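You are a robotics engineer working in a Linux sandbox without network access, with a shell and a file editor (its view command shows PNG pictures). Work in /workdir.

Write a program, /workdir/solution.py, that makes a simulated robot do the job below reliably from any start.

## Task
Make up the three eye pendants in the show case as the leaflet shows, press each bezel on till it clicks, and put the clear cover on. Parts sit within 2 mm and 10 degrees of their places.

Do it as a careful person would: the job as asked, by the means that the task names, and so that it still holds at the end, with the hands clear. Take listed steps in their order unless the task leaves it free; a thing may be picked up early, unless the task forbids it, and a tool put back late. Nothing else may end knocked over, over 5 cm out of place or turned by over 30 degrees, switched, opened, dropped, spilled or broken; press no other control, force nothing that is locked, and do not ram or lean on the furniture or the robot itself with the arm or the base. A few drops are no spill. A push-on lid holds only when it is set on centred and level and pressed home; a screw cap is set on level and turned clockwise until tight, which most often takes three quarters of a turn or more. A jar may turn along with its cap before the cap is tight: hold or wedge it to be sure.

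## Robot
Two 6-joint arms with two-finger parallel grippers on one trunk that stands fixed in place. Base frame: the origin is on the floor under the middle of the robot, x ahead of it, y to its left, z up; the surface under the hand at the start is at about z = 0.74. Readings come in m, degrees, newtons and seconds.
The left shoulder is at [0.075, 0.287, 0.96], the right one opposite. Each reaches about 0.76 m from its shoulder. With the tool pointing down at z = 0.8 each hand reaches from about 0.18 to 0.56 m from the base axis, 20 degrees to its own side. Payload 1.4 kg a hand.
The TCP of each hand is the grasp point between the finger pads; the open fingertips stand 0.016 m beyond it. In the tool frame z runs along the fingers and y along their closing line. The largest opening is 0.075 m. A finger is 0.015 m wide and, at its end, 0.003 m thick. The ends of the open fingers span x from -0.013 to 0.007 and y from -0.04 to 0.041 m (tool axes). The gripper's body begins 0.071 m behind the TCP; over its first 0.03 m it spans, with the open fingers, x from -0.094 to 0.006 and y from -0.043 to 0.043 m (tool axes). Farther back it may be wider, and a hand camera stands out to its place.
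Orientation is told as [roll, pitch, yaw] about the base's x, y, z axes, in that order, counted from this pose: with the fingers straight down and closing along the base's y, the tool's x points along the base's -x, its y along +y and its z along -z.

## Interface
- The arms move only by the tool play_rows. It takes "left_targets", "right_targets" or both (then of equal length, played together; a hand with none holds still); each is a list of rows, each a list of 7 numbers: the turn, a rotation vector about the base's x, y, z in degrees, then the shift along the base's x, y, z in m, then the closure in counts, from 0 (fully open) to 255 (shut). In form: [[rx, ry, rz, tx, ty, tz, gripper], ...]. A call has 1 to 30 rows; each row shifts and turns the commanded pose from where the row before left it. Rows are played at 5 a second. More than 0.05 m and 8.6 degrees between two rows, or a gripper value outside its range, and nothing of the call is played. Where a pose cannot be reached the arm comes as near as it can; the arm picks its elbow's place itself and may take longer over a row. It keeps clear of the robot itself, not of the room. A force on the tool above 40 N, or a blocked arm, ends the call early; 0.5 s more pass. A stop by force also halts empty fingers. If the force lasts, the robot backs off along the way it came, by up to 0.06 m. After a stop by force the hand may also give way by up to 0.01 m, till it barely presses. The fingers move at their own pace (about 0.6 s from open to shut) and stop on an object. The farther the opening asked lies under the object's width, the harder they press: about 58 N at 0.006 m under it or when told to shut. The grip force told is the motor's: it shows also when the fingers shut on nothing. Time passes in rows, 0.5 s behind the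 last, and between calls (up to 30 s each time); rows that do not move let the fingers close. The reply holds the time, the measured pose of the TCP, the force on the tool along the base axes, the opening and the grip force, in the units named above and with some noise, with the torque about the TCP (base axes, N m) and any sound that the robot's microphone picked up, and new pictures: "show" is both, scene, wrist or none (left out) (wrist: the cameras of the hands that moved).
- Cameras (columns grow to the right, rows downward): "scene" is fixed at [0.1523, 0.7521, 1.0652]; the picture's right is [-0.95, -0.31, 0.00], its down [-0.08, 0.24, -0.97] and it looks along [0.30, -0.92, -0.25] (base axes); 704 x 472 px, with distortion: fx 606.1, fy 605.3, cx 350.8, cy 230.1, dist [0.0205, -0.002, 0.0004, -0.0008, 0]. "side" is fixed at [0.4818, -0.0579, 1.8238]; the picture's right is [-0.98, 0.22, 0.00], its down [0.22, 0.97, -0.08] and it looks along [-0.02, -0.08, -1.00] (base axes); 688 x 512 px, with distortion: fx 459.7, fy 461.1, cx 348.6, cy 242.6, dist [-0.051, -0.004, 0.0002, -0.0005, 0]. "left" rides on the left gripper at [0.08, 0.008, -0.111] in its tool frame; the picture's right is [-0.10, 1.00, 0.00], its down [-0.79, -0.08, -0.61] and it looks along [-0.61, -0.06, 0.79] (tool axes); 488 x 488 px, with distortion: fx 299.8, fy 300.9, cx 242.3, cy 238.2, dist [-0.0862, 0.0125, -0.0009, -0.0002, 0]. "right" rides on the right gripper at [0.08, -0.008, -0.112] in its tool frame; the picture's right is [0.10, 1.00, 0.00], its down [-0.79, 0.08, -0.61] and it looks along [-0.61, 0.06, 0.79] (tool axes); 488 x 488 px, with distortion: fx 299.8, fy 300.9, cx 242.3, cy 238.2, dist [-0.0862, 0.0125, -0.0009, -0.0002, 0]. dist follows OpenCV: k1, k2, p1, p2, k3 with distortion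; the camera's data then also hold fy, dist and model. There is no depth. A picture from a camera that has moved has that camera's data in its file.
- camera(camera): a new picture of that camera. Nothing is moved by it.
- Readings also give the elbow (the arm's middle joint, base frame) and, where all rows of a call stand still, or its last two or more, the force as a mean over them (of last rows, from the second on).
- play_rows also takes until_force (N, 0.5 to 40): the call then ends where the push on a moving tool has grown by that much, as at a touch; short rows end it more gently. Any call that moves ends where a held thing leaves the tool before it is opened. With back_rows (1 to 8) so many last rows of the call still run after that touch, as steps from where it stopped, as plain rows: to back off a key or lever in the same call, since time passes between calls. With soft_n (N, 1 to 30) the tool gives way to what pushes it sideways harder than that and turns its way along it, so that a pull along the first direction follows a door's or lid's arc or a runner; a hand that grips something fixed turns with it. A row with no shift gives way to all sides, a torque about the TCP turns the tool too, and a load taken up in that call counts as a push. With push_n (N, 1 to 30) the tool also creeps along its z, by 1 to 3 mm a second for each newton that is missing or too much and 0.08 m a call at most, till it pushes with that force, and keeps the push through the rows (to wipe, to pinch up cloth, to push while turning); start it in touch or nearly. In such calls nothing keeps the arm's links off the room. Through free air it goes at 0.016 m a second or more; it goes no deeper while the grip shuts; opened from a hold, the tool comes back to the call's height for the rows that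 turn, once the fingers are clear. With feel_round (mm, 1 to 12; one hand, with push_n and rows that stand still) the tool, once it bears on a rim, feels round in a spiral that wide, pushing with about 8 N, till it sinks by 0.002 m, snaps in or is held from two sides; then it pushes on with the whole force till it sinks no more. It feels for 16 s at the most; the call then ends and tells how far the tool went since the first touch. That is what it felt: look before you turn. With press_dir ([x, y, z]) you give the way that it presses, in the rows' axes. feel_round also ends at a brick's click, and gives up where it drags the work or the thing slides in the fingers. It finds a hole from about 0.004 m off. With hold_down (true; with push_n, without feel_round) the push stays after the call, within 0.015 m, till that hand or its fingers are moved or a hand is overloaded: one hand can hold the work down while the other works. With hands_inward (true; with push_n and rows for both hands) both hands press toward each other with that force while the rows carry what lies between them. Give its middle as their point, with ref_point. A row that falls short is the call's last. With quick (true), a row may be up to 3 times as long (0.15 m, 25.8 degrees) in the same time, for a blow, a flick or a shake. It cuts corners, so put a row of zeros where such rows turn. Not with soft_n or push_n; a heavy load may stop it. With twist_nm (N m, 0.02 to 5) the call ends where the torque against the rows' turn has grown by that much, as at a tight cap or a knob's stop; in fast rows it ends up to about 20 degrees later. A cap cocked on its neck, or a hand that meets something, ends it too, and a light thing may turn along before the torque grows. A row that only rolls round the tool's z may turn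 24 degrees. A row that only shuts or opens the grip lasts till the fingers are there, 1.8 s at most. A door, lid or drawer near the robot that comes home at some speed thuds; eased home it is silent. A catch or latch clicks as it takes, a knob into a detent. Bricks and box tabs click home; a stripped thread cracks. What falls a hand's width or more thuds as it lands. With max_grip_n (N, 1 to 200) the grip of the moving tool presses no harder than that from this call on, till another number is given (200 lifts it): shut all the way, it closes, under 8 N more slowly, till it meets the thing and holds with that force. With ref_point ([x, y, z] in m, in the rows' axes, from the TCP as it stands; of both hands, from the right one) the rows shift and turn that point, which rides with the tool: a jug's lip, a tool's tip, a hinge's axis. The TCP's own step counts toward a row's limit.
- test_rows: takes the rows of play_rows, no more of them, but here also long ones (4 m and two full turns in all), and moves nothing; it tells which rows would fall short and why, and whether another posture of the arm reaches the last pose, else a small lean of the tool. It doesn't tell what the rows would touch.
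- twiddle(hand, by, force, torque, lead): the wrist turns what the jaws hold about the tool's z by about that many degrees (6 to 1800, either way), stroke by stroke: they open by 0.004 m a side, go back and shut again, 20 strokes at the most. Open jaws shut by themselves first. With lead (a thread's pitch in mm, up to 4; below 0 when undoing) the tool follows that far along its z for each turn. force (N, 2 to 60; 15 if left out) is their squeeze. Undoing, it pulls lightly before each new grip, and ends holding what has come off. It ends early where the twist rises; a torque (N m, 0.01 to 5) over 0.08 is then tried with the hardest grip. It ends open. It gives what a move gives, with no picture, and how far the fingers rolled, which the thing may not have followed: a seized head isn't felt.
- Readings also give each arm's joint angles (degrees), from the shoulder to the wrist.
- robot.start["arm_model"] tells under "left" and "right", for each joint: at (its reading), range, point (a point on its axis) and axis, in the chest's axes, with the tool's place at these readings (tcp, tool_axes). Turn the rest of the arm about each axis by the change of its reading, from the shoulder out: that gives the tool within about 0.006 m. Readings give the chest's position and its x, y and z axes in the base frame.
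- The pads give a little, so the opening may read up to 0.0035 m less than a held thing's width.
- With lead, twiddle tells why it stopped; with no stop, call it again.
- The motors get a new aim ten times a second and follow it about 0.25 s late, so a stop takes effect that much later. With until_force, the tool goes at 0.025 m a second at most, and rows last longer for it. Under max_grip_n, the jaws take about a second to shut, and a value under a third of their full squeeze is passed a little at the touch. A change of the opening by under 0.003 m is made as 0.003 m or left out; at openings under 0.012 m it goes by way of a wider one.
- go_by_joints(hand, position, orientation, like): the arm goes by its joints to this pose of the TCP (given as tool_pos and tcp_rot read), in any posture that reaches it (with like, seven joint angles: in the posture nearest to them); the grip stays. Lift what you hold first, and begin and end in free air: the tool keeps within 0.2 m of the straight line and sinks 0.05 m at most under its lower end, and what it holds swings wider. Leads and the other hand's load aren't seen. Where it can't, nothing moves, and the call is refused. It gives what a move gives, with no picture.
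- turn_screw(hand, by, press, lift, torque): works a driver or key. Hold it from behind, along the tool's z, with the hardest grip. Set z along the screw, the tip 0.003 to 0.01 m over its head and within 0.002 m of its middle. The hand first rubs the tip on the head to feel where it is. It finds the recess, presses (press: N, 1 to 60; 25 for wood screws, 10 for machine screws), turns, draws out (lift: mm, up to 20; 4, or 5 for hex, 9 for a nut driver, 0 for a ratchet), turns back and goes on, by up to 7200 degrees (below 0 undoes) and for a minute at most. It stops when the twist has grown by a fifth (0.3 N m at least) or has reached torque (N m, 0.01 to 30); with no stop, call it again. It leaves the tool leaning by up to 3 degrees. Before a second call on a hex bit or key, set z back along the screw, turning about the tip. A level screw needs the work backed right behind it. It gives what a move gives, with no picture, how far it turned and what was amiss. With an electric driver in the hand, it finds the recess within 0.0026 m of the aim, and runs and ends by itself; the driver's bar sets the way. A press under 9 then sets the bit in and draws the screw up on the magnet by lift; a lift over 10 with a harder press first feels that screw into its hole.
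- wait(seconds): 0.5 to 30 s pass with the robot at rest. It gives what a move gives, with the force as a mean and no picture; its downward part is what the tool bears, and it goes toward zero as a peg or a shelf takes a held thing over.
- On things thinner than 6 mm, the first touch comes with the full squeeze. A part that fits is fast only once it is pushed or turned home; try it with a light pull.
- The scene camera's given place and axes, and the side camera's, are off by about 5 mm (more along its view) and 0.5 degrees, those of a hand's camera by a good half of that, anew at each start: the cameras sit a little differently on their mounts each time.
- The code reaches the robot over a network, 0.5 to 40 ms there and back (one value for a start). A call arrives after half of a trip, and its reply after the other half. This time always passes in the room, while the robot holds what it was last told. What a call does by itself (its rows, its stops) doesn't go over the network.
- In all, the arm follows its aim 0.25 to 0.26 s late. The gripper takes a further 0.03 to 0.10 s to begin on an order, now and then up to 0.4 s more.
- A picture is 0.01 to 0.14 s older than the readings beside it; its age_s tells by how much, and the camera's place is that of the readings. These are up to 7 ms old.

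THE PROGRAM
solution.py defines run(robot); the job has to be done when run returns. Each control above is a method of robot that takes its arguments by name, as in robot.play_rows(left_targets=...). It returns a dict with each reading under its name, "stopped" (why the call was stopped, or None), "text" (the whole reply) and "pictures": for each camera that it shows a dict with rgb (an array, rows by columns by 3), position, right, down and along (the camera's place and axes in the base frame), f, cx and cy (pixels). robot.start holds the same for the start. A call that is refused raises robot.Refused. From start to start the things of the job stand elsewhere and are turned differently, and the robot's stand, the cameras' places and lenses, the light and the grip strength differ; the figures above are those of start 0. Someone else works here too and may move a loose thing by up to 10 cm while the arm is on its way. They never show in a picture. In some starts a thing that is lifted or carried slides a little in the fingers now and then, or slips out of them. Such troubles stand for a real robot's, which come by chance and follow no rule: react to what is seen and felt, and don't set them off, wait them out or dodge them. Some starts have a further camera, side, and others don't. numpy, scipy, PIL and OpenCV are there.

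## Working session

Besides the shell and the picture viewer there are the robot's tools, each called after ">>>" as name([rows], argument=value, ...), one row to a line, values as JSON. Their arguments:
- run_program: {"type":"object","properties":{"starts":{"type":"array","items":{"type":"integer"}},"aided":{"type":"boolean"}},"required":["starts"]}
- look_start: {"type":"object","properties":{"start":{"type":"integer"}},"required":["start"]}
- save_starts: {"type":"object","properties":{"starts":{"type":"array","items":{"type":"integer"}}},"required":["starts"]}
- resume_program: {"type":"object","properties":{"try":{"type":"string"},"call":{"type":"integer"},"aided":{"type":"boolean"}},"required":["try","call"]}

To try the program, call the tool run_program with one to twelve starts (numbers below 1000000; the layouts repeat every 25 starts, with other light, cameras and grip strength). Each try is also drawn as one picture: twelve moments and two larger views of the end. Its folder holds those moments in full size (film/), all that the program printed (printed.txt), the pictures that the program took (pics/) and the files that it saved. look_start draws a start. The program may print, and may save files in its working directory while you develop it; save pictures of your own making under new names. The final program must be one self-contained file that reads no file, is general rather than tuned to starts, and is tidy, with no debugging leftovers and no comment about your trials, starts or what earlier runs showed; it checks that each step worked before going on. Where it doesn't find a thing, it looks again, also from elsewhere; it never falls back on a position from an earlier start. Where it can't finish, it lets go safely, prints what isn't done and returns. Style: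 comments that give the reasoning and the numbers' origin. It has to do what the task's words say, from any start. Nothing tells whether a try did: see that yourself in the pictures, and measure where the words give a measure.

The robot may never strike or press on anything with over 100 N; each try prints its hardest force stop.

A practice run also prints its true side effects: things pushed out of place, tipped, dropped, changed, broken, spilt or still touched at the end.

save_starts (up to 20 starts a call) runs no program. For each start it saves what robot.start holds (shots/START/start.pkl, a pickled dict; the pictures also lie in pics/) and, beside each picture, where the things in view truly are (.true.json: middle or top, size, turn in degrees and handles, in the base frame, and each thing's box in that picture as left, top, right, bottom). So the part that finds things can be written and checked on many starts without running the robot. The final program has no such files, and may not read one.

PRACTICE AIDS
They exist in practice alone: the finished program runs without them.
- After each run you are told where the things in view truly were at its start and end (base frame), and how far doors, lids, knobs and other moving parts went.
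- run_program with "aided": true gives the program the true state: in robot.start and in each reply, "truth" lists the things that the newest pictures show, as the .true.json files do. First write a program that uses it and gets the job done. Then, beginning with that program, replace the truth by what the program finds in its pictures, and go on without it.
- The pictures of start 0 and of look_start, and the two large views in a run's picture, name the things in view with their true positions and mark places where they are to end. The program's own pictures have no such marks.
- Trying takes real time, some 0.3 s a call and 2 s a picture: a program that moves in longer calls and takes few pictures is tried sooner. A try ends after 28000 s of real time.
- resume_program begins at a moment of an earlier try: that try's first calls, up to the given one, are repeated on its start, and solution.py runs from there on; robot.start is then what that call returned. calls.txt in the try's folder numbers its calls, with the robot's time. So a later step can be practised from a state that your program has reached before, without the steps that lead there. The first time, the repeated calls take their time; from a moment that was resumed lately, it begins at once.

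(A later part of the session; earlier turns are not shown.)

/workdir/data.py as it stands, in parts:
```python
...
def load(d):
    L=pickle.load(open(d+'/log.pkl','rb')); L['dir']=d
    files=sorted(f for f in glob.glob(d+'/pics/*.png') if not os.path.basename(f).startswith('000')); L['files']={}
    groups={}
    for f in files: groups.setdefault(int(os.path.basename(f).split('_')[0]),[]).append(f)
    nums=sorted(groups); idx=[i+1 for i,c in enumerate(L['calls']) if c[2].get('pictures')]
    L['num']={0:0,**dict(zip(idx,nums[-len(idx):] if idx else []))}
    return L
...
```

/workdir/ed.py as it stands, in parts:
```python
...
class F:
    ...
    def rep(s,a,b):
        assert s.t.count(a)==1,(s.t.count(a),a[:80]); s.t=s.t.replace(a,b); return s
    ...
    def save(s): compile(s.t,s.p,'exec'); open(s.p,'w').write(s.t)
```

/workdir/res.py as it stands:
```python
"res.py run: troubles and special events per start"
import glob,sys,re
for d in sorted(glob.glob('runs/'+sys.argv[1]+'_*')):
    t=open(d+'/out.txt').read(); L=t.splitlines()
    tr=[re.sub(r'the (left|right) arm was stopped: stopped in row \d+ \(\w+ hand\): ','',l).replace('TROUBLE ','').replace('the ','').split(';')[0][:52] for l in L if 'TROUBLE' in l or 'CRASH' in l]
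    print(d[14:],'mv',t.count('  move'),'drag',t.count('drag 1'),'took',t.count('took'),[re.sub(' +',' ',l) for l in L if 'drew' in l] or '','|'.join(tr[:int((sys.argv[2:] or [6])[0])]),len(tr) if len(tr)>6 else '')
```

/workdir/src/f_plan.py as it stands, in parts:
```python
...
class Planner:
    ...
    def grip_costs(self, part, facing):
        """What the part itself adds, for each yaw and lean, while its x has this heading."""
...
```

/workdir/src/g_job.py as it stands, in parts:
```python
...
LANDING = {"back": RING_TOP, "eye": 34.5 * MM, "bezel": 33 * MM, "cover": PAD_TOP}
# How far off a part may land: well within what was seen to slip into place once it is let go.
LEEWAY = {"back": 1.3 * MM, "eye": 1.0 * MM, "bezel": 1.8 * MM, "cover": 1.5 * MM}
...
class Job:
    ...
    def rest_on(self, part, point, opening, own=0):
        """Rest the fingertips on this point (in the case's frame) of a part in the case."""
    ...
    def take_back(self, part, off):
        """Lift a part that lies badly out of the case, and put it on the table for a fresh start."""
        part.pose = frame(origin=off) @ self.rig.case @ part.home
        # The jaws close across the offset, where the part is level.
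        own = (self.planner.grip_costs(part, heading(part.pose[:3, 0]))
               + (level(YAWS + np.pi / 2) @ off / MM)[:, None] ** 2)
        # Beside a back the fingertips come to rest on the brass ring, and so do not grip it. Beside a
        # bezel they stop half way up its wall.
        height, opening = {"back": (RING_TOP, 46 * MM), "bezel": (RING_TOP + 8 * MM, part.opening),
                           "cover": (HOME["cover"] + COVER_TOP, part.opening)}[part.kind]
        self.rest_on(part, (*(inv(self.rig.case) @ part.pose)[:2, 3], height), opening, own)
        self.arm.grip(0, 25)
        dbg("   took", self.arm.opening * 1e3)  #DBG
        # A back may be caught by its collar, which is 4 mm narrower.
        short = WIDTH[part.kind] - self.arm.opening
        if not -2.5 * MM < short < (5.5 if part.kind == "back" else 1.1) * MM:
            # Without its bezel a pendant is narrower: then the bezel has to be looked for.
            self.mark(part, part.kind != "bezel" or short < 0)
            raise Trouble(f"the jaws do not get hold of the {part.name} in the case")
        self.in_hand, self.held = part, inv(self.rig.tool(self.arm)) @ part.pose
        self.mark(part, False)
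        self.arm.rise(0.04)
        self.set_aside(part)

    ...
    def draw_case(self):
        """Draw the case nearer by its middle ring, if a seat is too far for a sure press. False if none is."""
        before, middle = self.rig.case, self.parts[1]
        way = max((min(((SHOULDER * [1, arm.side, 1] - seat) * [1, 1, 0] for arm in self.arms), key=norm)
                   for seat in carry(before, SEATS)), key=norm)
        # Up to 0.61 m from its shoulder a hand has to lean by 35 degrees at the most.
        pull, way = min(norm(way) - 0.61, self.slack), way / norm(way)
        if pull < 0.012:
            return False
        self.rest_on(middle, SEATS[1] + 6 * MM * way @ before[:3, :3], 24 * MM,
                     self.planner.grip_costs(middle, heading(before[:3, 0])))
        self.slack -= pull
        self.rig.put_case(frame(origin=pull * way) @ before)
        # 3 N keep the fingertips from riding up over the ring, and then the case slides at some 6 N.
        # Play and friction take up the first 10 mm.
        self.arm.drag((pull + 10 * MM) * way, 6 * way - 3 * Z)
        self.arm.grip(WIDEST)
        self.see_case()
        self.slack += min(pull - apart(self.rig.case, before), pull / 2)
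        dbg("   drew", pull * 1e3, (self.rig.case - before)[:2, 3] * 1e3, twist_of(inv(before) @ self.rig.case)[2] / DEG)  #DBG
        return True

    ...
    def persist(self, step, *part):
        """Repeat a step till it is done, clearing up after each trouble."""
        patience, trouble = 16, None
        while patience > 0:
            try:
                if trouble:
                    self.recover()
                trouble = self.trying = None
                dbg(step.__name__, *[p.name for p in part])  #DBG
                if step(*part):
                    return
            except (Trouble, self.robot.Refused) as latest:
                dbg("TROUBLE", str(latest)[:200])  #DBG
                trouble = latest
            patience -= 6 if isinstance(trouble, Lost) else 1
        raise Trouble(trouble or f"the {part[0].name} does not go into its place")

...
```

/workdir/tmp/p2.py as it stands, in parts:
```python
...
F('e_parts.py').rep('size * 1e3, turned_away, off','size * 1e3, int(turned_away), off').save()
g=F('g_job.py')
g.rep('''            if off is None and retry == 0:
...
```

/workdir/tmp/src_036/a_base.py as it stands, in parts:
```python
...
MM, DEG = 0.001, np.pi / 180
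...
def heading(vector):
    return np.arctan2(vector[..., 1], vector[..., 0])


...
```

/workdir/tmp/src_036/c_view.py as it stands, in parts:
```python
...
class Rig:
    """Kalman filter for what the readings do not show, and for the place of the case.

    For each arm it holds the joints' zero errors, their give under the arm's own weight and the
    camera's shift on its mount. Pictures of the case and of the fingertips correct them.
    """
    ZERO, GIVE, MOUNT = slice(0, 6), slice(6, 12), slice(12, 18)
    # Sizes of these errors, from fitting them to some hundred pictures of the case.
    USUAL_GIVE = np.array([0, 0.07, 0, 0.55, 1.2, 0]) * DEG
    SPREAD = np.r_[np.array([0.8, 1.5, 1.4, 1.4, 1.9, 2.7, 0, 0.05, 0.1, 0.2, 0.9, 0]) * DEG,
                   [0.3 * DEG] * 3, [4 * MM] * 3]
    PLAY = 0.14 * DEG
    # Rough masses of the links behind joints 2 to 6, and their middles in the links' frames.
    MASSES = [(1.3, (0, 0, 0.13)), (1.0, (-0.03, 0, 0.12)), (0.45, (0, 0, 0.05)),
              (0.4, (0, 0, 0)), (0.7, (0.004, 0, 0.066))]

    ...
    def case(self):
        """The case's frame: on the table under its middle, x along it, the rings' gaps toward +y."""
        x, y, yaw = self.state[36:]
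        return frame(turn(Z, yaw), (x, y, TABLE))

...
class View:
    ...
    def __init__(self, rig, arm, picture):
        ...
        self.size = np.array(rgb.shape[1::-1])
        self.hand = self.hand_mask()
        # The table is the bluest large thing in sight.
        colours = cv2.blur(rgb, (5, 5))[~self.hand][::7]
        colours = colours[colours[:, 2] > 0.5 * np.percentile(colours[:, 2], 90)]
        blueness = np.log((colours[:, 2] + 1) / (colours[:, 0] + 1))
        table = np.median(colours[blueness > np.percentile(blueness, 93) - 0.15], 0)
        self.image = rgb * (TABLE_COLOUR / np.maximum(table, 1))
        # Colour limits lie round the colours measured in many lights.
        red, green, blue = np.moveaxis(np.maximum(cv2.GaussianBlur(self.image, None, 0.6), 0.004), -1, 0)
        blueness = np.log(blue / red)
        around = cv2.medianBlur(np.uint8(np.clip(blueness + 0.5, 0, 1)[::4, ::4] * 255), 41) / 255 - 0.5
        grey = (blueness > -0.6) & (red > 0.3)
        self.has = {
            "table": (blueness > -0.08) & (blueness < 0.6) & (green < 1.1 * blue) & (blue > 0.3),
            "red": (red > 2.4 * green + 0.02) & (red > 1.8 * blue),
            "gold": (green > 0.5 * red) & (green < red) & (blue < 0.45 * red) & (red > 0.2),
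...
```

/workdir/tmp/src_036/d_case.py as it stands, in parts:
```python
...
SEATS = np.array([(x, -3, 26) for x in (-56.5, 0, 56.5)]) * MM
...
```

```bash
cd /workdir && cat > t89.py <<'E'
"flips and drops over all runs"
import glob,pickle,sys,collections
C=collections.Counter(); n=0
for d in sorted(glob.glob('runs/02[3-9]*')+glob.glob('runs/03[2-9]*')+glob.glob('runs/04*')):
    try: L=pickle.load(open(d+'/log.pkl','rb'))
    except Exception: continue
    n+=1; big={}
    for k,c in enumerate(L['calls'],1):
        for t in c[2].get('truth',[]):
            if t.get('tilt',0)>45 and t['name'] in('locket back','locket eye','snap bezel','case cover'): big.setdefault(t['name'],[]).append((k,t['tilt']))
    if big: print(d,{k:(v[0],v[-1]) for k,v in big.items()},len(L['calls']))
    for k,a,_ in L['notes']:
        if a[:1]==('TROUBLE',) and any(w in a[1] for w in('slip','slid','left the','level')): C[' '.join(w for w in a[1].split() if w not in('gold','silver','black','green','blue','orange','left','right'))[:60]]+=1
print(n,C)
E
python t89.py
```

```text
72 Counter({'the eye does not lie level in the jaws': 6, 'the back does not lie level in the jaws': 3, 'the arm was stopped: stopped in row 5 (left hand): the held ': 3, 'the arm was stopped: stopped in row 1 (left hand): the held ': 3, 'the bezel has slid in the jaws': 2, 'the arm was stopped: stopped in row 6 (left hand): the held ': 2, 'the arm was stopped: stopped in row 5 (right hand): the held': 1, 'the cover does not lie level in the jaws': 1, 'the bezel does not lie level in the jaws': 1, 'the arm was stopped: stopped in row 3 (right hand): the held': 1, 'the arm was stopped: stopped in row 4 (right hand): the held': 1, 'the cover has slid in the jaws': 1, 'the arm was stopped: stopped in row 4 (left hand): the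 held ': 1})
```

```bash
cd /workdir && python - <<'E'
from ed import F
F('g_job.py').rep('''        self.rest_on(middle, SEATS[1] + 6 * MM * way @ before[:3, :3], 24 * MM,
                     self.planner.grip_costs(middle, heading(before[:3, 0])))
''','''        # The fingertips stand inside the ring, if possible clear of its gap as for the back itself.
        self.rest_on(middle, SEATS[1] + 6 * MM * way @ before[:3, :3], 24 * MM,
                     np.minimum(self.planner.grip_costs(middle, heading(before[:3, 0])), 10))
''').rep('''# How far off a part may land: well within what was seen to slip into place once it is let go.''','''# How far off a part may land: about half of what its seat's rim still guides in once it is let go.''').rep('''            except (Trouble, self.robot.Refused) as latest:
''','''            except (Trouble, self.robot.Refused, ValueError) as latest:     # a fit may fail on a blank picture
''').rep('''on the table for a fresh start."""''','''on the table to be gripped anew."""''').save()
F('c_view.py').rep('''    # Sizes of these errors, from fitting them to some hundred pictures of the case.''','''    # Sizes of these errors, from a calibration of the arms against the case.''').rep('''        # Colour limits lie round the colours measured in many lights.''','''        # The limits lie round each material's measured colour, with room for warm and cold light.''').save()
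E
python build.py
```

```text
(no output)
```

>>> run_program(starts=[173,189,151,153,154,155,156,157,158,159,160,161], aided=true)

```text
start 173: the program ran to its end; ended at 816 s after 534 calls; force stops 0; side effects: none; picture: runs/037_start173/film.png
truly, at the start (base frame, m): show case middle [0.556, -0.166, 0.755], turned -85.0 degrees; locket back middle [0.6, -0.461, 0.744], turned -101.0 degrees; locket eye middle [0.422, 0.029, 0.746], turned -88.0 degrees; locket back middle [0.395, -0.55, 0.744], turned -69.0 degrees; locket eye middle [0.453, 0.172, 0.746], turned 44.0 degrees; locket back middle [0.396, -0.342, 0.744], turned -72.0 degrees; locket eye middle [0.497, -0.027, 0.76], turned -177.0 degrees; case cover middle [0.667, 0.139, 0.766], turned -103.0 degrees; snap bezel middle [0.671, -0.266, 0.745], turned 125.0 degrees; snap bezel middle [0.498, -0.313, 0.745], turned -84.0 degrees; snap bezel middle [0.426, -0.113, 0.745], turned 179.0 degrees; drying board middle [0.508, 0.038, 0.747], turned -89.0 degrees; clay horn middle [0.5, 0.28, 0.76], turned -90.0 degrees; clay horn middle [0.558, 0.28, 0.76], turned -90.0 degrees
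truly, at the end (base frame, m): show case middle [0.556, -0.165, 0.755], turned -85.0 degrees; locket back middle [0.554, -0.109, 0.77], turned -85.0 degrees; locket eye middle [0.549, -0.11, 0.778], turned -109.0 degrees; locket back middle [0.558, -0.165, 0.77], turned -86.0 degrees; locket eye middle [0.554, -0.165, 0.778], turned 13.0 degrees; locket back middle [0.563, -0.221, 0.77], turned -86.0 degrees; locket eye middle [0.558, -0.221, 0.778], turned 160.0 degrees; case cover middle [0.557, -0.166, 0.784], turned -85.0 degrees; snap bezel middle [0.549, -0.11, 0.776], turned 136.0 degrees; snap bezel middle [0.554, -0.165, 0.776], turned -63.0 degrees; snap bezel middle [0.558, -0.221, 0.776], turned 158.0 degrees; clay horn middle [0.5, 0.28, 0.76], turned -90.0 degrees; dragon eye middle [0.5, 0.405, 0.75], turned -65.0 degrees; clay horn middle [0.558, 0.28, 0.76], turned -90.0 degrees; clay eyelid middle [0.583, 0.383, 0.757], turned -94.0 degrees; clay horn middle [0.616, 0.28, 0.76], turned -90.0 degrees
The three pendants are made up and the cover is on.

start 189: the program ran to its end; ended at 919 s after 595 calls; force stops 0; side effects: none; picture: runs/037_start189/film.png
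truly, at the start (base frame, m): show case middle [0.568, -0.021, 0.755], turned 7.0 degrees; locket back middle [0.405, -0.026, 0.744], turned -128.0 degrees; locket eye middle [0.521, 0.23, 0.746], turned 18.0 degrees; locket back middle [0.72, -0.17, 0.744], turned 174.0 degrees; locket eye middle [0.638, 0.219, 0.746], turned -153.0 degrees; locket back middle [0.544, -0.218, 0.744], turned -159.0 degrees; locket eye middle [0.362, 0.126, 0.746], turned -96.0 degrees; case cover middle [0.529, 0.119, 0.766], turned 13.0 degrees; snap bezel middle [0.319, -0.185, 0.745], turned 32.0 degrees; snap bezel middle [0.523, -0.325, 0.745], turned -108.0 degrees; snap bezel middle [0.349, -0.297, 0.745], turned 112.0 degrees; clay horn middle [0.45, 0.53, 0.76], turned -90.0 degrees; clay horn middle [0.508, 0.53, 0.76], turned -90.0 degrees; drying board middle [0.46, 0.285, 0.747], turned -90.0 degrees; dragon eye middle [0.45, 0.655, 0.75], turned -65.0 degrees; clay horn middle [0.566, 0.53, 0.76], turned -90.0 degrees
truly, at the end (base frame, m): show case middle [0.543, -0.01, 0.755], turned 6.0 degrees; locket back middle [0.487, -0.014, 0.77], turned 6.0 degrees; locket eye middle [0.488, -0.018, 0.778], turned -10.0 degrees; locket back middle [0.543, -0.008, 0.77], turned 6.0 degrees; locket eye middle [0.544, -0.012, 0.778], turned -178.0 degrees; locket back middle [0.599, -0.002, 0.77], turned 9.0 degrees; locket eye middle [0.6, -0.006, 0.778], turned -89.0 degrees; case cover middle [0.544, -0.009, 0.784], turned 6.0 degrees; snap bezel middle [0.488, -0.018, 0.776], turned 43.0 degrees; snap bezel middle [0.544, -0.012, 0.776], turned -76.0 degrees; snap bezel middle [0.6, -0.007, 0.776], turned 109.0 degrees; drying board middle [0.46, 0.285, 0.747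], turned -90.0 degrees; clay horn middle [0.45, 0.53, 0.76], turned -90.0 degrees; clay horn middle [0.508, 0.53, 0.76], turned -90.0 degrees; clay horn middle [0.566, 0.53, 0.76], turned -90.0 degrees; dragon eye middle [0.45, 0.655, 0.75], turned -65.0 degrees
The three pendants are made up and the cover is on.

start 151: the program ran to its end; ended at 698 s after 461 calls; force stops 0; side effects: none; picture: runs/037_start151/film.png
truly, at the start (base frame, m): show case middle [0.563, -0.002, 0.755], turned -88.0 degrees; locket back middle [0.363, -0.213, 0.744], turned 84.0 degrees; locket eye middle [0.588, 0.269, 0.746], turned -84.0 degrees; locket back middle [0.599, -0.244, 0.744], turned 87.0 degrees; locket eye middle [0.452, 0.138, 0.746], turned -128.0 degrees; locket back middle [0.461, 0.021, 0.744], turned -108.0 degrees; locket eye middle [0.37, 0.068, 0.746], turned 81.0 degrees; case cover middle [0.643, 0.373, 0.766], turned -20.0 degrees; snap bezel middle [0.511, -0.159, 0.745], turned 132.0 degrees; snap bezel middle [0.481, -0.241, 0.745], turned 22.0 degrees; snap bezel middle [0.385, -0.086, 0.745], turned 148.0 degrees; drying board middle [0.46, 0.285, 0.747], turned -90.0 degrees; clay horn middle [0.45, 0.53, 0.76], turned -90.0 degrees; clay horn middle [0.508, 0.53, 0.76], turned -90.0 degrees
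truly, at the end (base frame, m): show case middle [0.563, -0.002, 0.755], turned -88.0 degrees; locket back middle [0.562, 0.054, 0.77], turned -89.0 degrees; locket eye middle [0.558, 0.054, 0.778], turned -103.0 degrees; locket back middle [0.565, -0.001, 0.77], turned -88.0 degrees; locket eye middle [0.56, -0.001, 0.778], turned -151.0 degrees; locket back middle [0.567, -0.058, 0.77], turned -87.0 degrees; locket eye middle [0.563, -0.057, 0.778], turned 57.0 degrees; case cover middle [0.563, -0.001, 0.784], turned -88.0 degrees; snap bezel middle [0.558, 0.054, 0.776], turned 143.0 degrees; snap bezel middle [0.56, -0.002, 0.776], turned 42.0 degrees; snap bezel middle [0.563, -0.058, 0.776], turned 129.0 degrees; drying board middle [0.46, 0.285, 0.747], turned -90.0 degrees; clay horn middle [0.45, 0.53, 0.76], turned -90.0 degrees; clay horn middle [0.508, 0.53, 0.76], turned -90.0 degrees; clay horn middle [0.566, 0.53, 0.76], turned -90.0 degrees; dragon eye middle [0.45, 0.655, 0.75], turned -65.0 degrees
The three pendants are made up and the cover is on.

start 153: the program ran to its end; ended at 684 s after 442 calls; force stops 0; side effects: none; picture: runs/037_start153/film.png
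truly, at the start (base frame, m): show case middle [0.549, 0.036, 0.755], turned -90.0 degrees; locket back middle [0.566, -0.302, 0.744], turned -87.0 degrees; locket eye middle [0.448, 0.017, 0.746], turned -106.0 degrees; locket back middle [0.648, -0.292, 0.744], turned -100.0 degrees; locket eye middle [0.413, 0.224, 0.746], turned -13.0 degrees; locket back middle [0.507, -0.121, 0.744], turned 158.0 degrees; locket eye middle [0.439, 0.352, 0.746], turned -114.0 degrees; case cover middle [0.696, 0.094, 0.766], turned -80.0 degrees; snap bezel middle [0.462, -0.202, 0.745], turned 153.0 degrees; snap bezel middle [0.564, -0.215, 0.745], turned 47.0 degrees; snap bezel middle [0.477, -0.29, 0.745], turned 56.0 degrees; drying board middle [0.51, 0.235, 0.747], turned -90.0 degrees
truly, at the end (base frame, m): show case middle [0.548, 0.033, 0.755], turned -89.0 degrees; locket back middle [0.549, 0.089, 0.77], turned -87.0 degrees; locket eye middle [0.545, 0.089, 0.778], turned -94.0 degrees; locket back middle [0.55, 0.033, 0.77], turned -89.0 degrees; locket eye middle [0.545, 0.033, 0.778], turned -28.0 degrees; locket back middle [0.551, -0.023, 0.77], turned -90.0 degrees; locket eye middle [0.547, -0.022, 0.778], turned -156.0 degrees; case cover middle [0.548, 0.033, 0.784], turned -89.0 degrees; snap bezel middle [0.545, 0.089, 0.776], turned -175.0 degrees; snap bezel middle [0.546, 0.033, 0.776], turned 67.0 degrees; snap bezel middle [0.547, -0.023, 0.776], turned 86.0 degrees; clay horn middle [0.5, 0.48, 0.76], turned -90.0 degrees; drying board middle [0.51, 0.235, 0.747], turned -90.0 degrees; clay horn middle [0.558, 0.48, 0.76], turned -90.0 degrees; dragon eye middle [0.5, 0.605, 0.75], turned -65.0 degrees; clay horn middle [0.616, 0.48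, 0.76], turned -90.0 degrees
The three pendants are made up and the cover is on.

start 154: the program ran to its end; ended at 744 s after 470 calls; force stops 0; side effects: none; picture: runs/037_start154/film.png
truly, at the start (base frame, m): show case middle [0.597, 0.033, 0.755], turned -112.0 degrees; locket back middle [0.37, -0.084, 0.744], turned 176.0 degrees; locket eye middle [0.359, 0.243, 0.751], turned 53.0 degrees; locket back middle [0.631, -0.173, 0.744], turned -16.0 degrees; locket eye middle [0.402, 0.047, 0.746], turned -1.0 degrees; locket back middle [0.428, -0.006, 0.744], turned -56.0 degrees; locket eye middle [0.645, 0.28, 0.746], turned 129.0 degrees; case cover middle [0.637, 0.412, 0.766], turned -147.0 degrees; snap bezel middle [0.432, -0.28, 0.745], turned 105.0 degrees; snap bezel middle [0.525, -0.175, 0.745], turned 3.0 degrees; snap bezel middle [0.563, -0.292, 0.745], turned 175.0 degrees; drying board middle [0.436, 0.299, 0.747], turned -122.0 degrees
truly, at the end (base frame, m): show case middle [0.597, 0.033, 0.755], turned -112.0 degrees; locket back middle [0.62, 0.084, 0.77], turned -112.0 degrees; locket eye middle [0.616, 0.086, 0.778], turned 40.0 degrees; locket back middle [0.599, 0.032, 0.77], turned -115.0 degrees; locket eye middle [0.595, 0.034, 0.778], turned 11.0 degrees; locket back middle [0.578, -0.019, 0.77], turned -113.0 degrees; locket eye middle [0.573, -0.018, 0.778], turned 95.0 degrees; case cover middle [0.598, 0.032, 0.784], turned -112.0 degrees; snap bezel middle [0.616, 0.085, 0.776], turned 154.0 degrees; snap bezel middle [0.595, 0.034, 0.776], turned 21.0 degrees; snap bezel middle [0.574, -0.018, 0.776], turned -156.0 degrees; drying board middle [0.436, 0.299, 0.747], turned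 -122.0 degrees; clay horn middle [0.45, 0.53, 0.76], turned -90.0 degrees; clay horn middle [0.508, 0.53, 0.76], turned -90.0 degrees; clay horn middle [0.566, 0.53, 0.76], turned -90.0 degrees; dragon eye middle [0.45, 0.655, 0.75], turned -65.0 degrees
The three pendants are made up and the cover is on.

start 155: the program ran to its end; ended at 772 s after 511 calls; force stops 0; side effects: none; picture: runs/037_start155/film.png
truly, at the start (base frame, m): show case middle [0.439, 0.063, 0.755], turned -21.0 degrees; locket back middle [0.515, -0.251, 0.744], turned 160.0 degrees; locket eye middle [0.507, 0.306, 0.756], turned -63.0 degrees; locket back middle [0.558, -0.118, 0.744], turned -101.0 degrees; locket eye middle [0.477, 0.22, 0.754], turned -125.0 degrees; locket back middle [0.637, 0.099, 0.744], turned 93.0 degrees; locket eye middle [0.401, 0.266, 0.746], turned -101.0 degrees; case cover middle [0.614, 0.357, 0.766], turned -64.0 degrees; snap bezel middle [0.655, -0.108, 0.745], turned 116.0 degrees; snap bezel middle [0.412, -0.081, 0.745], turned -20.0 degrees; snap bezel middle [0.649, 0.022, 0.745], turned -113.0 degrees; clay horn middle [0.45, 0.53, 0.76], turned -90.0 degrees; dragon eye middle [0.45, 0.655, 0.75], turned -65.0 degrees; clay horn middle [0.508, 0.53, 0.76], turned -90.0 degrees; clay eyelid middle [0.533, 0.633, 0.757], turned -94.0 degrees; clay horn middle [0.566, 0.53, 0.76], turned -90.0 degrees
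truly, at the end (base frame, m): show case middle [0.44, 0.064, 0.755], turned -22.0 degrees; locket back middle [0.389, 0.086, 0.77], turned -25.0 degrees; locket eye middle [0.387, 0.082, 0.778], turned -100.0 degrees; locket back middle [0.441, 0.065, 0.77], turned -17.0 degrees; locket eye middle [0.439, 0.06, 0.778], turned 161.0 degrees; locket back middle [0.493, 0.044, 0.77], turned -22.0 degrees; locket eye middle [0.491, 0.04, 0.778], turned -132.0 degrees; case cover middle [0.44, 0.064, 0.784], turned -22.0 degrees; snap bezel middle [0.387, 0.082, 0.776], turned 148.0 degrees; snap bezel middle [0.439, 0.061, 0.776], turned 1.0 degrees; snap bezel middle [0.492, 0.04, 0.776], turned -134.0 degrees; drying board middle [0.487, 0.299, 0.747], turned -80.0 degrees; clay horn middle [0.45, 0.53, 0.76], turned -90.0 degrees; clay horn middle [0.508, 0.53, 0.76], turned -90.0 degrees; clay horn middle [0.566, 0.53, 0.76], turned -90.0 degrees; dragon eye middle [0.45, 0.655, 0.75], turned -65.0 degrees
The three pendants are made up and the cover is on.

start 156: the program ran to its end; ended at 815 s after 525 calls; force stops 0; side effects: none; picture: runs/037_start156/film.png
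truly, at the start (base frame, m): show case middle [0.546, -0.124, 0.755], turned 34.0 degrees; locket back middle [0.593, -0.257, 0.744], turned 93.0 degrees; locket eye middle [0.4, 0.105, 0.746], turned 176.0 degrees; locket back middle [0.337, -0.43, 0.744], turned -168.0 degrees; locket eye middle [0.394, 0.212, 0.746], turned -58.0 degrees; locket back middle [0.378, -0.035, 0.744], turned -149.0 degrees; locket eye middle [0.414, 0.268, 0.746], turned 0.0 degrees; case cover middle [0.579, 0.082, 0.766], turned 123.0 degrees; snap bezel middle [0.422, -0.361, 0.745], turned 150.0 degrees; snap bezel middle [0.381, -0.134, 0.745], turned 126.0 degrees; snap bezel middle [0.572, -0.368, 0.745], turned 99.0 degrees; drying board middle [0.46, 0.185, 0.747], turned -90.0 degrees
truly, at the end (base frame, m): show case middle [0.547, -0.123, 0.755], turned 34.0 degrees; locket back middle [0.5, -0.153, 0.77], turned 31.0 degrees; locket eye middle [0.502, -0.157, 0.778], turned 150.0 degrees; locket back middle [0.546, -0.122, 0.77], turned 35.0 degrees; locket eye middle [0.549, -0.125, 0.778], turned -107.0 degrees; locket back middle [0.593, -0.09, 0.77], turned 32.0 degrees; locket eye middle [0.595, -0.094, 0.778], turned -62.0 degrees; case cover middle [0.546, -0.123, 0.784], turned 34.0 degrees; snap bezel middle [0.503, -0.157, 0.776], turned 180.0 degrees; snap bezel middle [0.549, -0.125, 0.776], turned 116.0 degrees; snap bezel middle [0.595, -0.094, 0.776], turned 124.0 degrees; clay horn middle [0.45, 0.43, 0.76], turned -90.0 degrees; clay horn middle [0.508, 0.43, 0.76], turned -90.0 degrees; drying board middle [0.46, 0.185, 0.747], turned -90.0 degrees; clay horn middle [0.566, 0.43, 0.76], turned -90.0 degrees; clay horn middle [0.624, 0.43,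 0.76], turned -90.0 degrees
The three pendants are made up and the cover is on.

start 157: the program ran to its end; ended at 848 s after 575 calls; force stops 1, the hardest at 40 N; side effects: none; picture: runs/037_start157/film.png
truly, at the start (base frame, m): show case middle [0.553, -0.105, 0.755], turned -98.0 degrees; locket back middle [0.603, -0.27, 0.744], turned 118.0 degrees; locket eye middle [0.591, 0.053, 0.746], turned 68.0 degrees; locket back middle [0.39, -0.383, 0.744], turned -75.0 degrees; locket eye middle [0.425, 0.2, 0.752], turned -138.0 degrees; locket back middle [0.479, -0.291, 0.744], turned -46.0 degrees; locket eye middle [0.369, 0.12, 0.746], turned -77.0 degrees; case cover middle [0.63, 0.312, 0.766], turned 165.0 degrees; snap bezel middle [0.313, -0.049, 0.745], turned 77.0 degrees; snap bezel middle [0.297, -0.21, 0.745], turned 98.0 degrees; snap bezel middle [0.394, -0.115, 0.745], turned 42.0 degrees; drying board middle [0.435, 0.254, 0.747], turned -67.0 degrees; clay horn middle [0.45, 0.48, 0.76], turned -90.0 degrees
truly, at the end (base frame, m): show case middle [0.554, -0.103, 0.755], turned -98.0 degrees; locket back middle [0.564, -0.047, 0.77], turned -96.0 degrees; locket eye middle [0.559, -0.046, 0.778], turned 69.0 degrees; locket back middle [0.556, -0.102, 0.77], turned -98.0 degrees; locket eye middle [0.551, -0.102, 0.778], turned -152.0 degrees; locket back middle [0.548, -0.158, 0.77], turned -97.0 degrees; locket eye middle [0.544, -0.158, 0.778], turned -116.0 degrees; case cover middle [0.554, -0.102, 0.784], turned 82.0 degrees; snap bezel middle [0.56, -0.047, 0.776], turned 64.0 degrees; snap bezel middle [0.551, -0.102, 0.776], turned -171.0 degrees; snap bezel middle [0.544, -0.158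, 0.776], turned 32.0 degrees; drying board middle [0.435, 0.254, 0.747], turned -67.0 degrees; clay eyelid middle [0.533, 0.583, 0.757], turned -94.0 degrees; clay horn middle [0.624, 0.48, 0.76], turned -90.0 degrees
The three pendants are made up and the cover is on.

start 158: the program ran to its end; ended at 690 s after 457 calls; force stops 0; side effects: none; picture: runs/037_start158/film.png
truly, at the start (base frame, m): show case middle [0.484, -0.046, 0.755], turned 93.0 degrees; locket back middle [0.312, -0.043, 0.744], turned -142.0 degrees; locket eye middle [0.445, 0.275, 0.761], turned -77.0 degrees; locket back middle [0.606, -0.057, 0.744], turned -121.0 degrees; locket eye middle [0.41, 0.096, 0.746], turned -16.0 degrees; locket back middle [0.588, -0.401, 0.744], turned -36.0 degrees; locket eye middle [0.446, 0.191, 0.75], turned -112.0 degrees; case cover middle [0.639, 0.238, 0.766], turned -22.0 degrees; snap bezel middle [0.426, -0.354, 0.745], turned 74.0 degrees; snap bezel middle [0.606, -0.17, 0.745], turned 7.0 degrees; snap bezel middle [0.476, -0.264, 0.745], turned -113.0 degrees; clay horn middle [0.45, 0.43, 0.76], turned -90.0 degrees; dragon eye middle [0.45, 0.555, 0.75], turned -65.0 degrees; clay horn middle [0.508, 0.43, 0.76], turned -90.0 degrees; clay eyelid middle [0.533, 0.533, 0.757], turned -94.0 degrees; drying board middle [0.42, 0.223, 0.747], turned -117.0 degrees
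truly, at the end (base frame, m): show case middle [0.485, -0.047, 0.755], turned 93.0 degrees; locket back middle [0.487, -0.102, 0.77], turned 93.0 degrees; locket eye middle [0.492, -0.102, 0.778], turned -117.0 degrees; locket back middle [0.484, -0.046, 0.77], turned 92.0 degrees; locket eye middle [0.488, -0.046, 0.778], turned -36.0 degrees; locket back middle [0.481, 0.009, 0.77], turned 97.0 degrees; locket eye middle [0.486, 0.01, 0.778], turned -99.0 degrees; case cover middle [0.485, -0.046, 0.784], turned -87.0 degrees; snap bezel middle [0.491, -0.102, 0.776], turned 114.0 degrees; snap bezel middle [0.488, -0.046, 0.776], turned 22.0 degrees; snap bezel middle [0.486, 0.01, 0.776], turned -77.0 degrees; clay horn middle [0.45, 0.43, 0.76], turned -90.0 degrees; drying board middle [0.42, 0.223, 0.747], turned -117.0 degrees; clay horn middle [0.508, 0.43, 0.76], turned -90.0 degrees; dragon eye middle [0.45, 0.555, 0.75], turned -65.0 degrees; clay horn middle [0.566, 0.43, 0.76], turned -90.0 degrees
The three pendants are made up and the cover is on.

start 159: the program ran to its end; ended at 624 s after 406 calls; force stops 0; side effects: none; picture: runs/037_start159/film.png
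truly, at the start (base frame, m): show case middle [0.377, 0.059, 0.755], turned 103.0 degrees; locket back middle [0.452, -0.114, 0.744], turned 102.0 degrees; locket eye middle [0.372, 0.327, 0.746], turned 29.0 degrees; locket back middle [0.499, -0.23, 0.744], turned 13.0 degrees; locket eye middle [0.381, 0.233, 0.746], turned -146.0 degrees; locket back middle [0.524, -0.013, 0.744], turned -49.0 degrees; locket eye middle [0.529, 0.147, 0.746], turned -50.0 degrees; case cover middle [0.676, 0.368, 0.766], turned 122.0 degrees; snap bezel middle [0.566, -0.189, 0.745], turned 78.0 degrees; snap bezel middle [0.264, -0.02, 0.745], turned 137.0 degrees; snap bezel middle [0.502, -0.347, 0.745], turned -146.0 degrees; drying board middle [0.46, 0.285, 0.747], turned -90.0 degrees; clay horn middle [0.45, 0.53, 0.76], turned -90.0 degrees; clay horn middle [0.508, 0.53, 0.76], turned -90.0 degrees; clay horn middle [0.566, 0.53, 0.76], turned -90.0 degrees
truly, at the end (base frame, m): show case middle [0.378, 0.059, 0.755], turned 103.0 degrees; locket back middle [0.39, 0.004, 0.77], turned 104.0 degrees; locket eye middle [0.394, 0.005, 0.778], turned -8.0 degrees; locket back middle [0.377, 0.059, 0.77], turned 102.0 degrees; locket eye middle [0.382, 0.059, 0.778], turned -175.0 degrees; locket back middle [0.364, 0.114, 0.77], turned 103.0 degrees; locket eye middle [0.368, 0.115, 0.778], turned -56.0 degrees; case cover middle [0.378, 0.059, 0.784], turned 103.0 degrees; snap bezel middle [0.394, 0.005, 0.776], turned 108.0 degrees; snap bezel middle [0.381, 0.06, 0.776], turned 157.0 degrees; snap bezel middle [0.369, 0.115, 0.776], turned -86.0 degrees; drying board middle [0.46, 0.285, 0.747], turned -90.0 degrees; clay horn middle [0.45, 0.53, 0.76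], turned -90.0 degrees; clay horn middle [0.508, 0.53, 0.76], turned -90.0 degrees; clay horn middle [0.566, 0.53, 0.76], turned -90.0 degrees; dragon eye middle [0.45, 0.655, 0.75], turned -65.0 degrees
The three pendants are made up and the cover is on.

start 160: the program ran to its end; ended at 842 s after 512 calls; force stops 0; side effects: none; picture: runs/037_start160/film.png
truly, at the start (base frame, m): show case middle [0.417, 0.065, 0.755], turned -174.0 degrees; locket back middle [0.581, -0.066, 0.744], turned 22.0 degrees; locket eye middle [0.511, -0.081, 0.746], turned -8.0 degrees; locket back middle [0.457, -0.238, 0.744], turned 43.0 degrees; locket eye middle [0.434, 0.245, 0.746], turned -93.0 degrees; locket back middle [0.604, 0.072, 0.744], turned -152.0 degrees; locket eye middle [0.516, 0.309, 0.759], turned 137.0 degrees; case cover middle [0.649, 0.266, 0.766], turned 86.0 degrees; snap bezel middle [0.493, -0.154, 0.745], turned -49.0 degrees; snap bezel middle [0.702, -0.073, 0.745], turned -56.0 degrees; snap bezel middle [0.786, -0.314, 0.745], turned 175.0 degrees; drying board middle [0.511, 0.242, 0.747], turned -104.0 degrees; clay horn middle [0.5, 0.48, 0.76], turned -90.0 degrees
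truly, at the end (base frame, m): show case middle [0.417, 0.065, 0.755], turned -174.0 degrees; locket back middle [0.473, 0.07, 0.77], turned -172.0 degrees; locket eye middle [0.473, 0.074, 0.778], turned 22.0 degrees; locket back middle [0.417, 0.064, 0.77], turned -176.0 degrees; locket eye middle [0.416, 0.068, 0.778], turned -125.0 degrees; locket back middle [0.361, 0.059, 0.77], turned -172.0 degrees; locket eye middle [0.361, 0.063, 0.778], turned 159.0 degrees; case cover middle [0.416, 0.065, 0.784], turned 6.0 degrees; snap bezel middle [0.472, 0.074, 0.776], turned -30.0 degrees; snap bezel middle [0.417, 0.069, 0.776], turned -32.0 degrees; snap bezel middle [0.361, 0.063, 0.776], turned -143.0 degrees; clay horn middle [0.5, 0.48, 0.76], turned -90.0 degrees; drying board middle [0.511, 0.242, 0.747], turned -104.0 degrees; clay horn middle [0.558, 0.48, 0.76], turned -90.0 degrees; dragon eye middle [0.5, 0.605, 0.75], turned -65.0 degrees; clay horn middle [0.616, 0.48, 0.76], turned -90.0 degrees
The three pendants are made up and the cover is on.

start 161: the program ran to its end; ended at 950 s after 631 calls; force stops 0; side effects: none; picture: runs/037_start161/film.png
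truly, at the start (base frame, m): show case middle [0.315, 0.063, 0.755], turned -94.0 degrees; locket back middle [0.581, -0.046, 0.744], turned -17.0 degrees; locket eye middle [0.519, 0.145, 0.751], turned -127.0 degrees; locket back middle [0.507, 0.029, 0.744], turned -81.0 degrees; locket eye middle [0.653, 0.038, 0.746], turned 91.0 degrees; locket back middle [0.551, -0.199, 0.744], turned -143.0 degrees; locket eye middle [0.455, 0.304, 0.757], turned -54.0 degrees; case cover middle [0.602, 0.201, 0.766], turned -88.0 degrees; snap bezel middle [0.444, -0.234, 0.745], turned 20.0 degrees; snap bezel middle [0.434, 0.066, 0.745], turned 65.0 degrees; snap bezel middle [0.521, -0.308, 0.745], turned -170.0 degrees; drying board middle [0.471, 0.226, 0.747], turned -70.0 degrees
truly, at the end (base frame, m): show case middle [0.316, 0.063, 0.755], turned -94.0 degrees; locket back middle [0.323, 0.119, 0.77], turned -96.0 degrees; locket eye middle [0.318, 0.119, 0.778], turned -87.0 degrees; locket back middle [0.318, 0.063, 0.77], turned -95.0 degrees; locket eye middle [0.313, 0.063, 0.778], turned 93.0 degrees; locket back middle [0.314, 0.008, 0.77], turned -94.0 degrees; locket eye middle [0.309, 0.008, 0.778], turned -164.0 degrees; case cover middle [0.317, 0.063, 0.784], turned -94.0 degrees; snap bezel middle [0.318, 0.119, 0.776], turned 52.0 degrees; snap bezel middle [0.313, 0.063, 0.776], turned 77.0 degrees; snap bezel middle [0.309, 0.008, 0.776], turned -100.0 degrees; drying board middle [0.469, 0.229, 0.747], turned -70.0 degrees; clay horn middle [0.5, 0.48, 0.76], turned -90.0 degrees; clay horn middle [0.558, 0.48, 0.76], turned -90.0 degrees; dragon eye middle [0.5, 0.605, 0.75], turned -65.0 degrees; clay horn middle [0.616, 0.48, 0.76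], turned -90.0 degrees
The three pendants are made up and the cover is on.
```

```bash
cd /workdir && python res.py 037 | head -150
```

```text
151 mv 13 drag 0 took 0  423 cover does not come down in its place 
153 mv 11 drag 2 took 0   
154 mv 13 drag 0 took 0   
155 mv 15 drag 1 took 0  95 fingers do not come down round blue eye|171 silver back is not where it was 
156 mv 15 drag 2 took 0   
157 mv 19 drag 1 took 0  63 blue eye is not where it was|397 force on tool passed its limit at 40 N (readings|412 silver bezel is not where it was|435 a finger has landed on something beside silver b 
158 mv 13 drag 0 took 0  141 silver back does not lie level in jaws 
159 mv 11 drag 0 took 0   
160 mv 13 drag 1 took 0   
161 mv 16 drag 3 took 1  94 held thing left tool|297 blue eye does not come down in its place 
173 mv 13 drag 1 took 0  87 gold back is not where it was 
189 mv 14 drag 3 took 1 ['75 drew 28.74 [-28.49 8.96] -2.15']  
```

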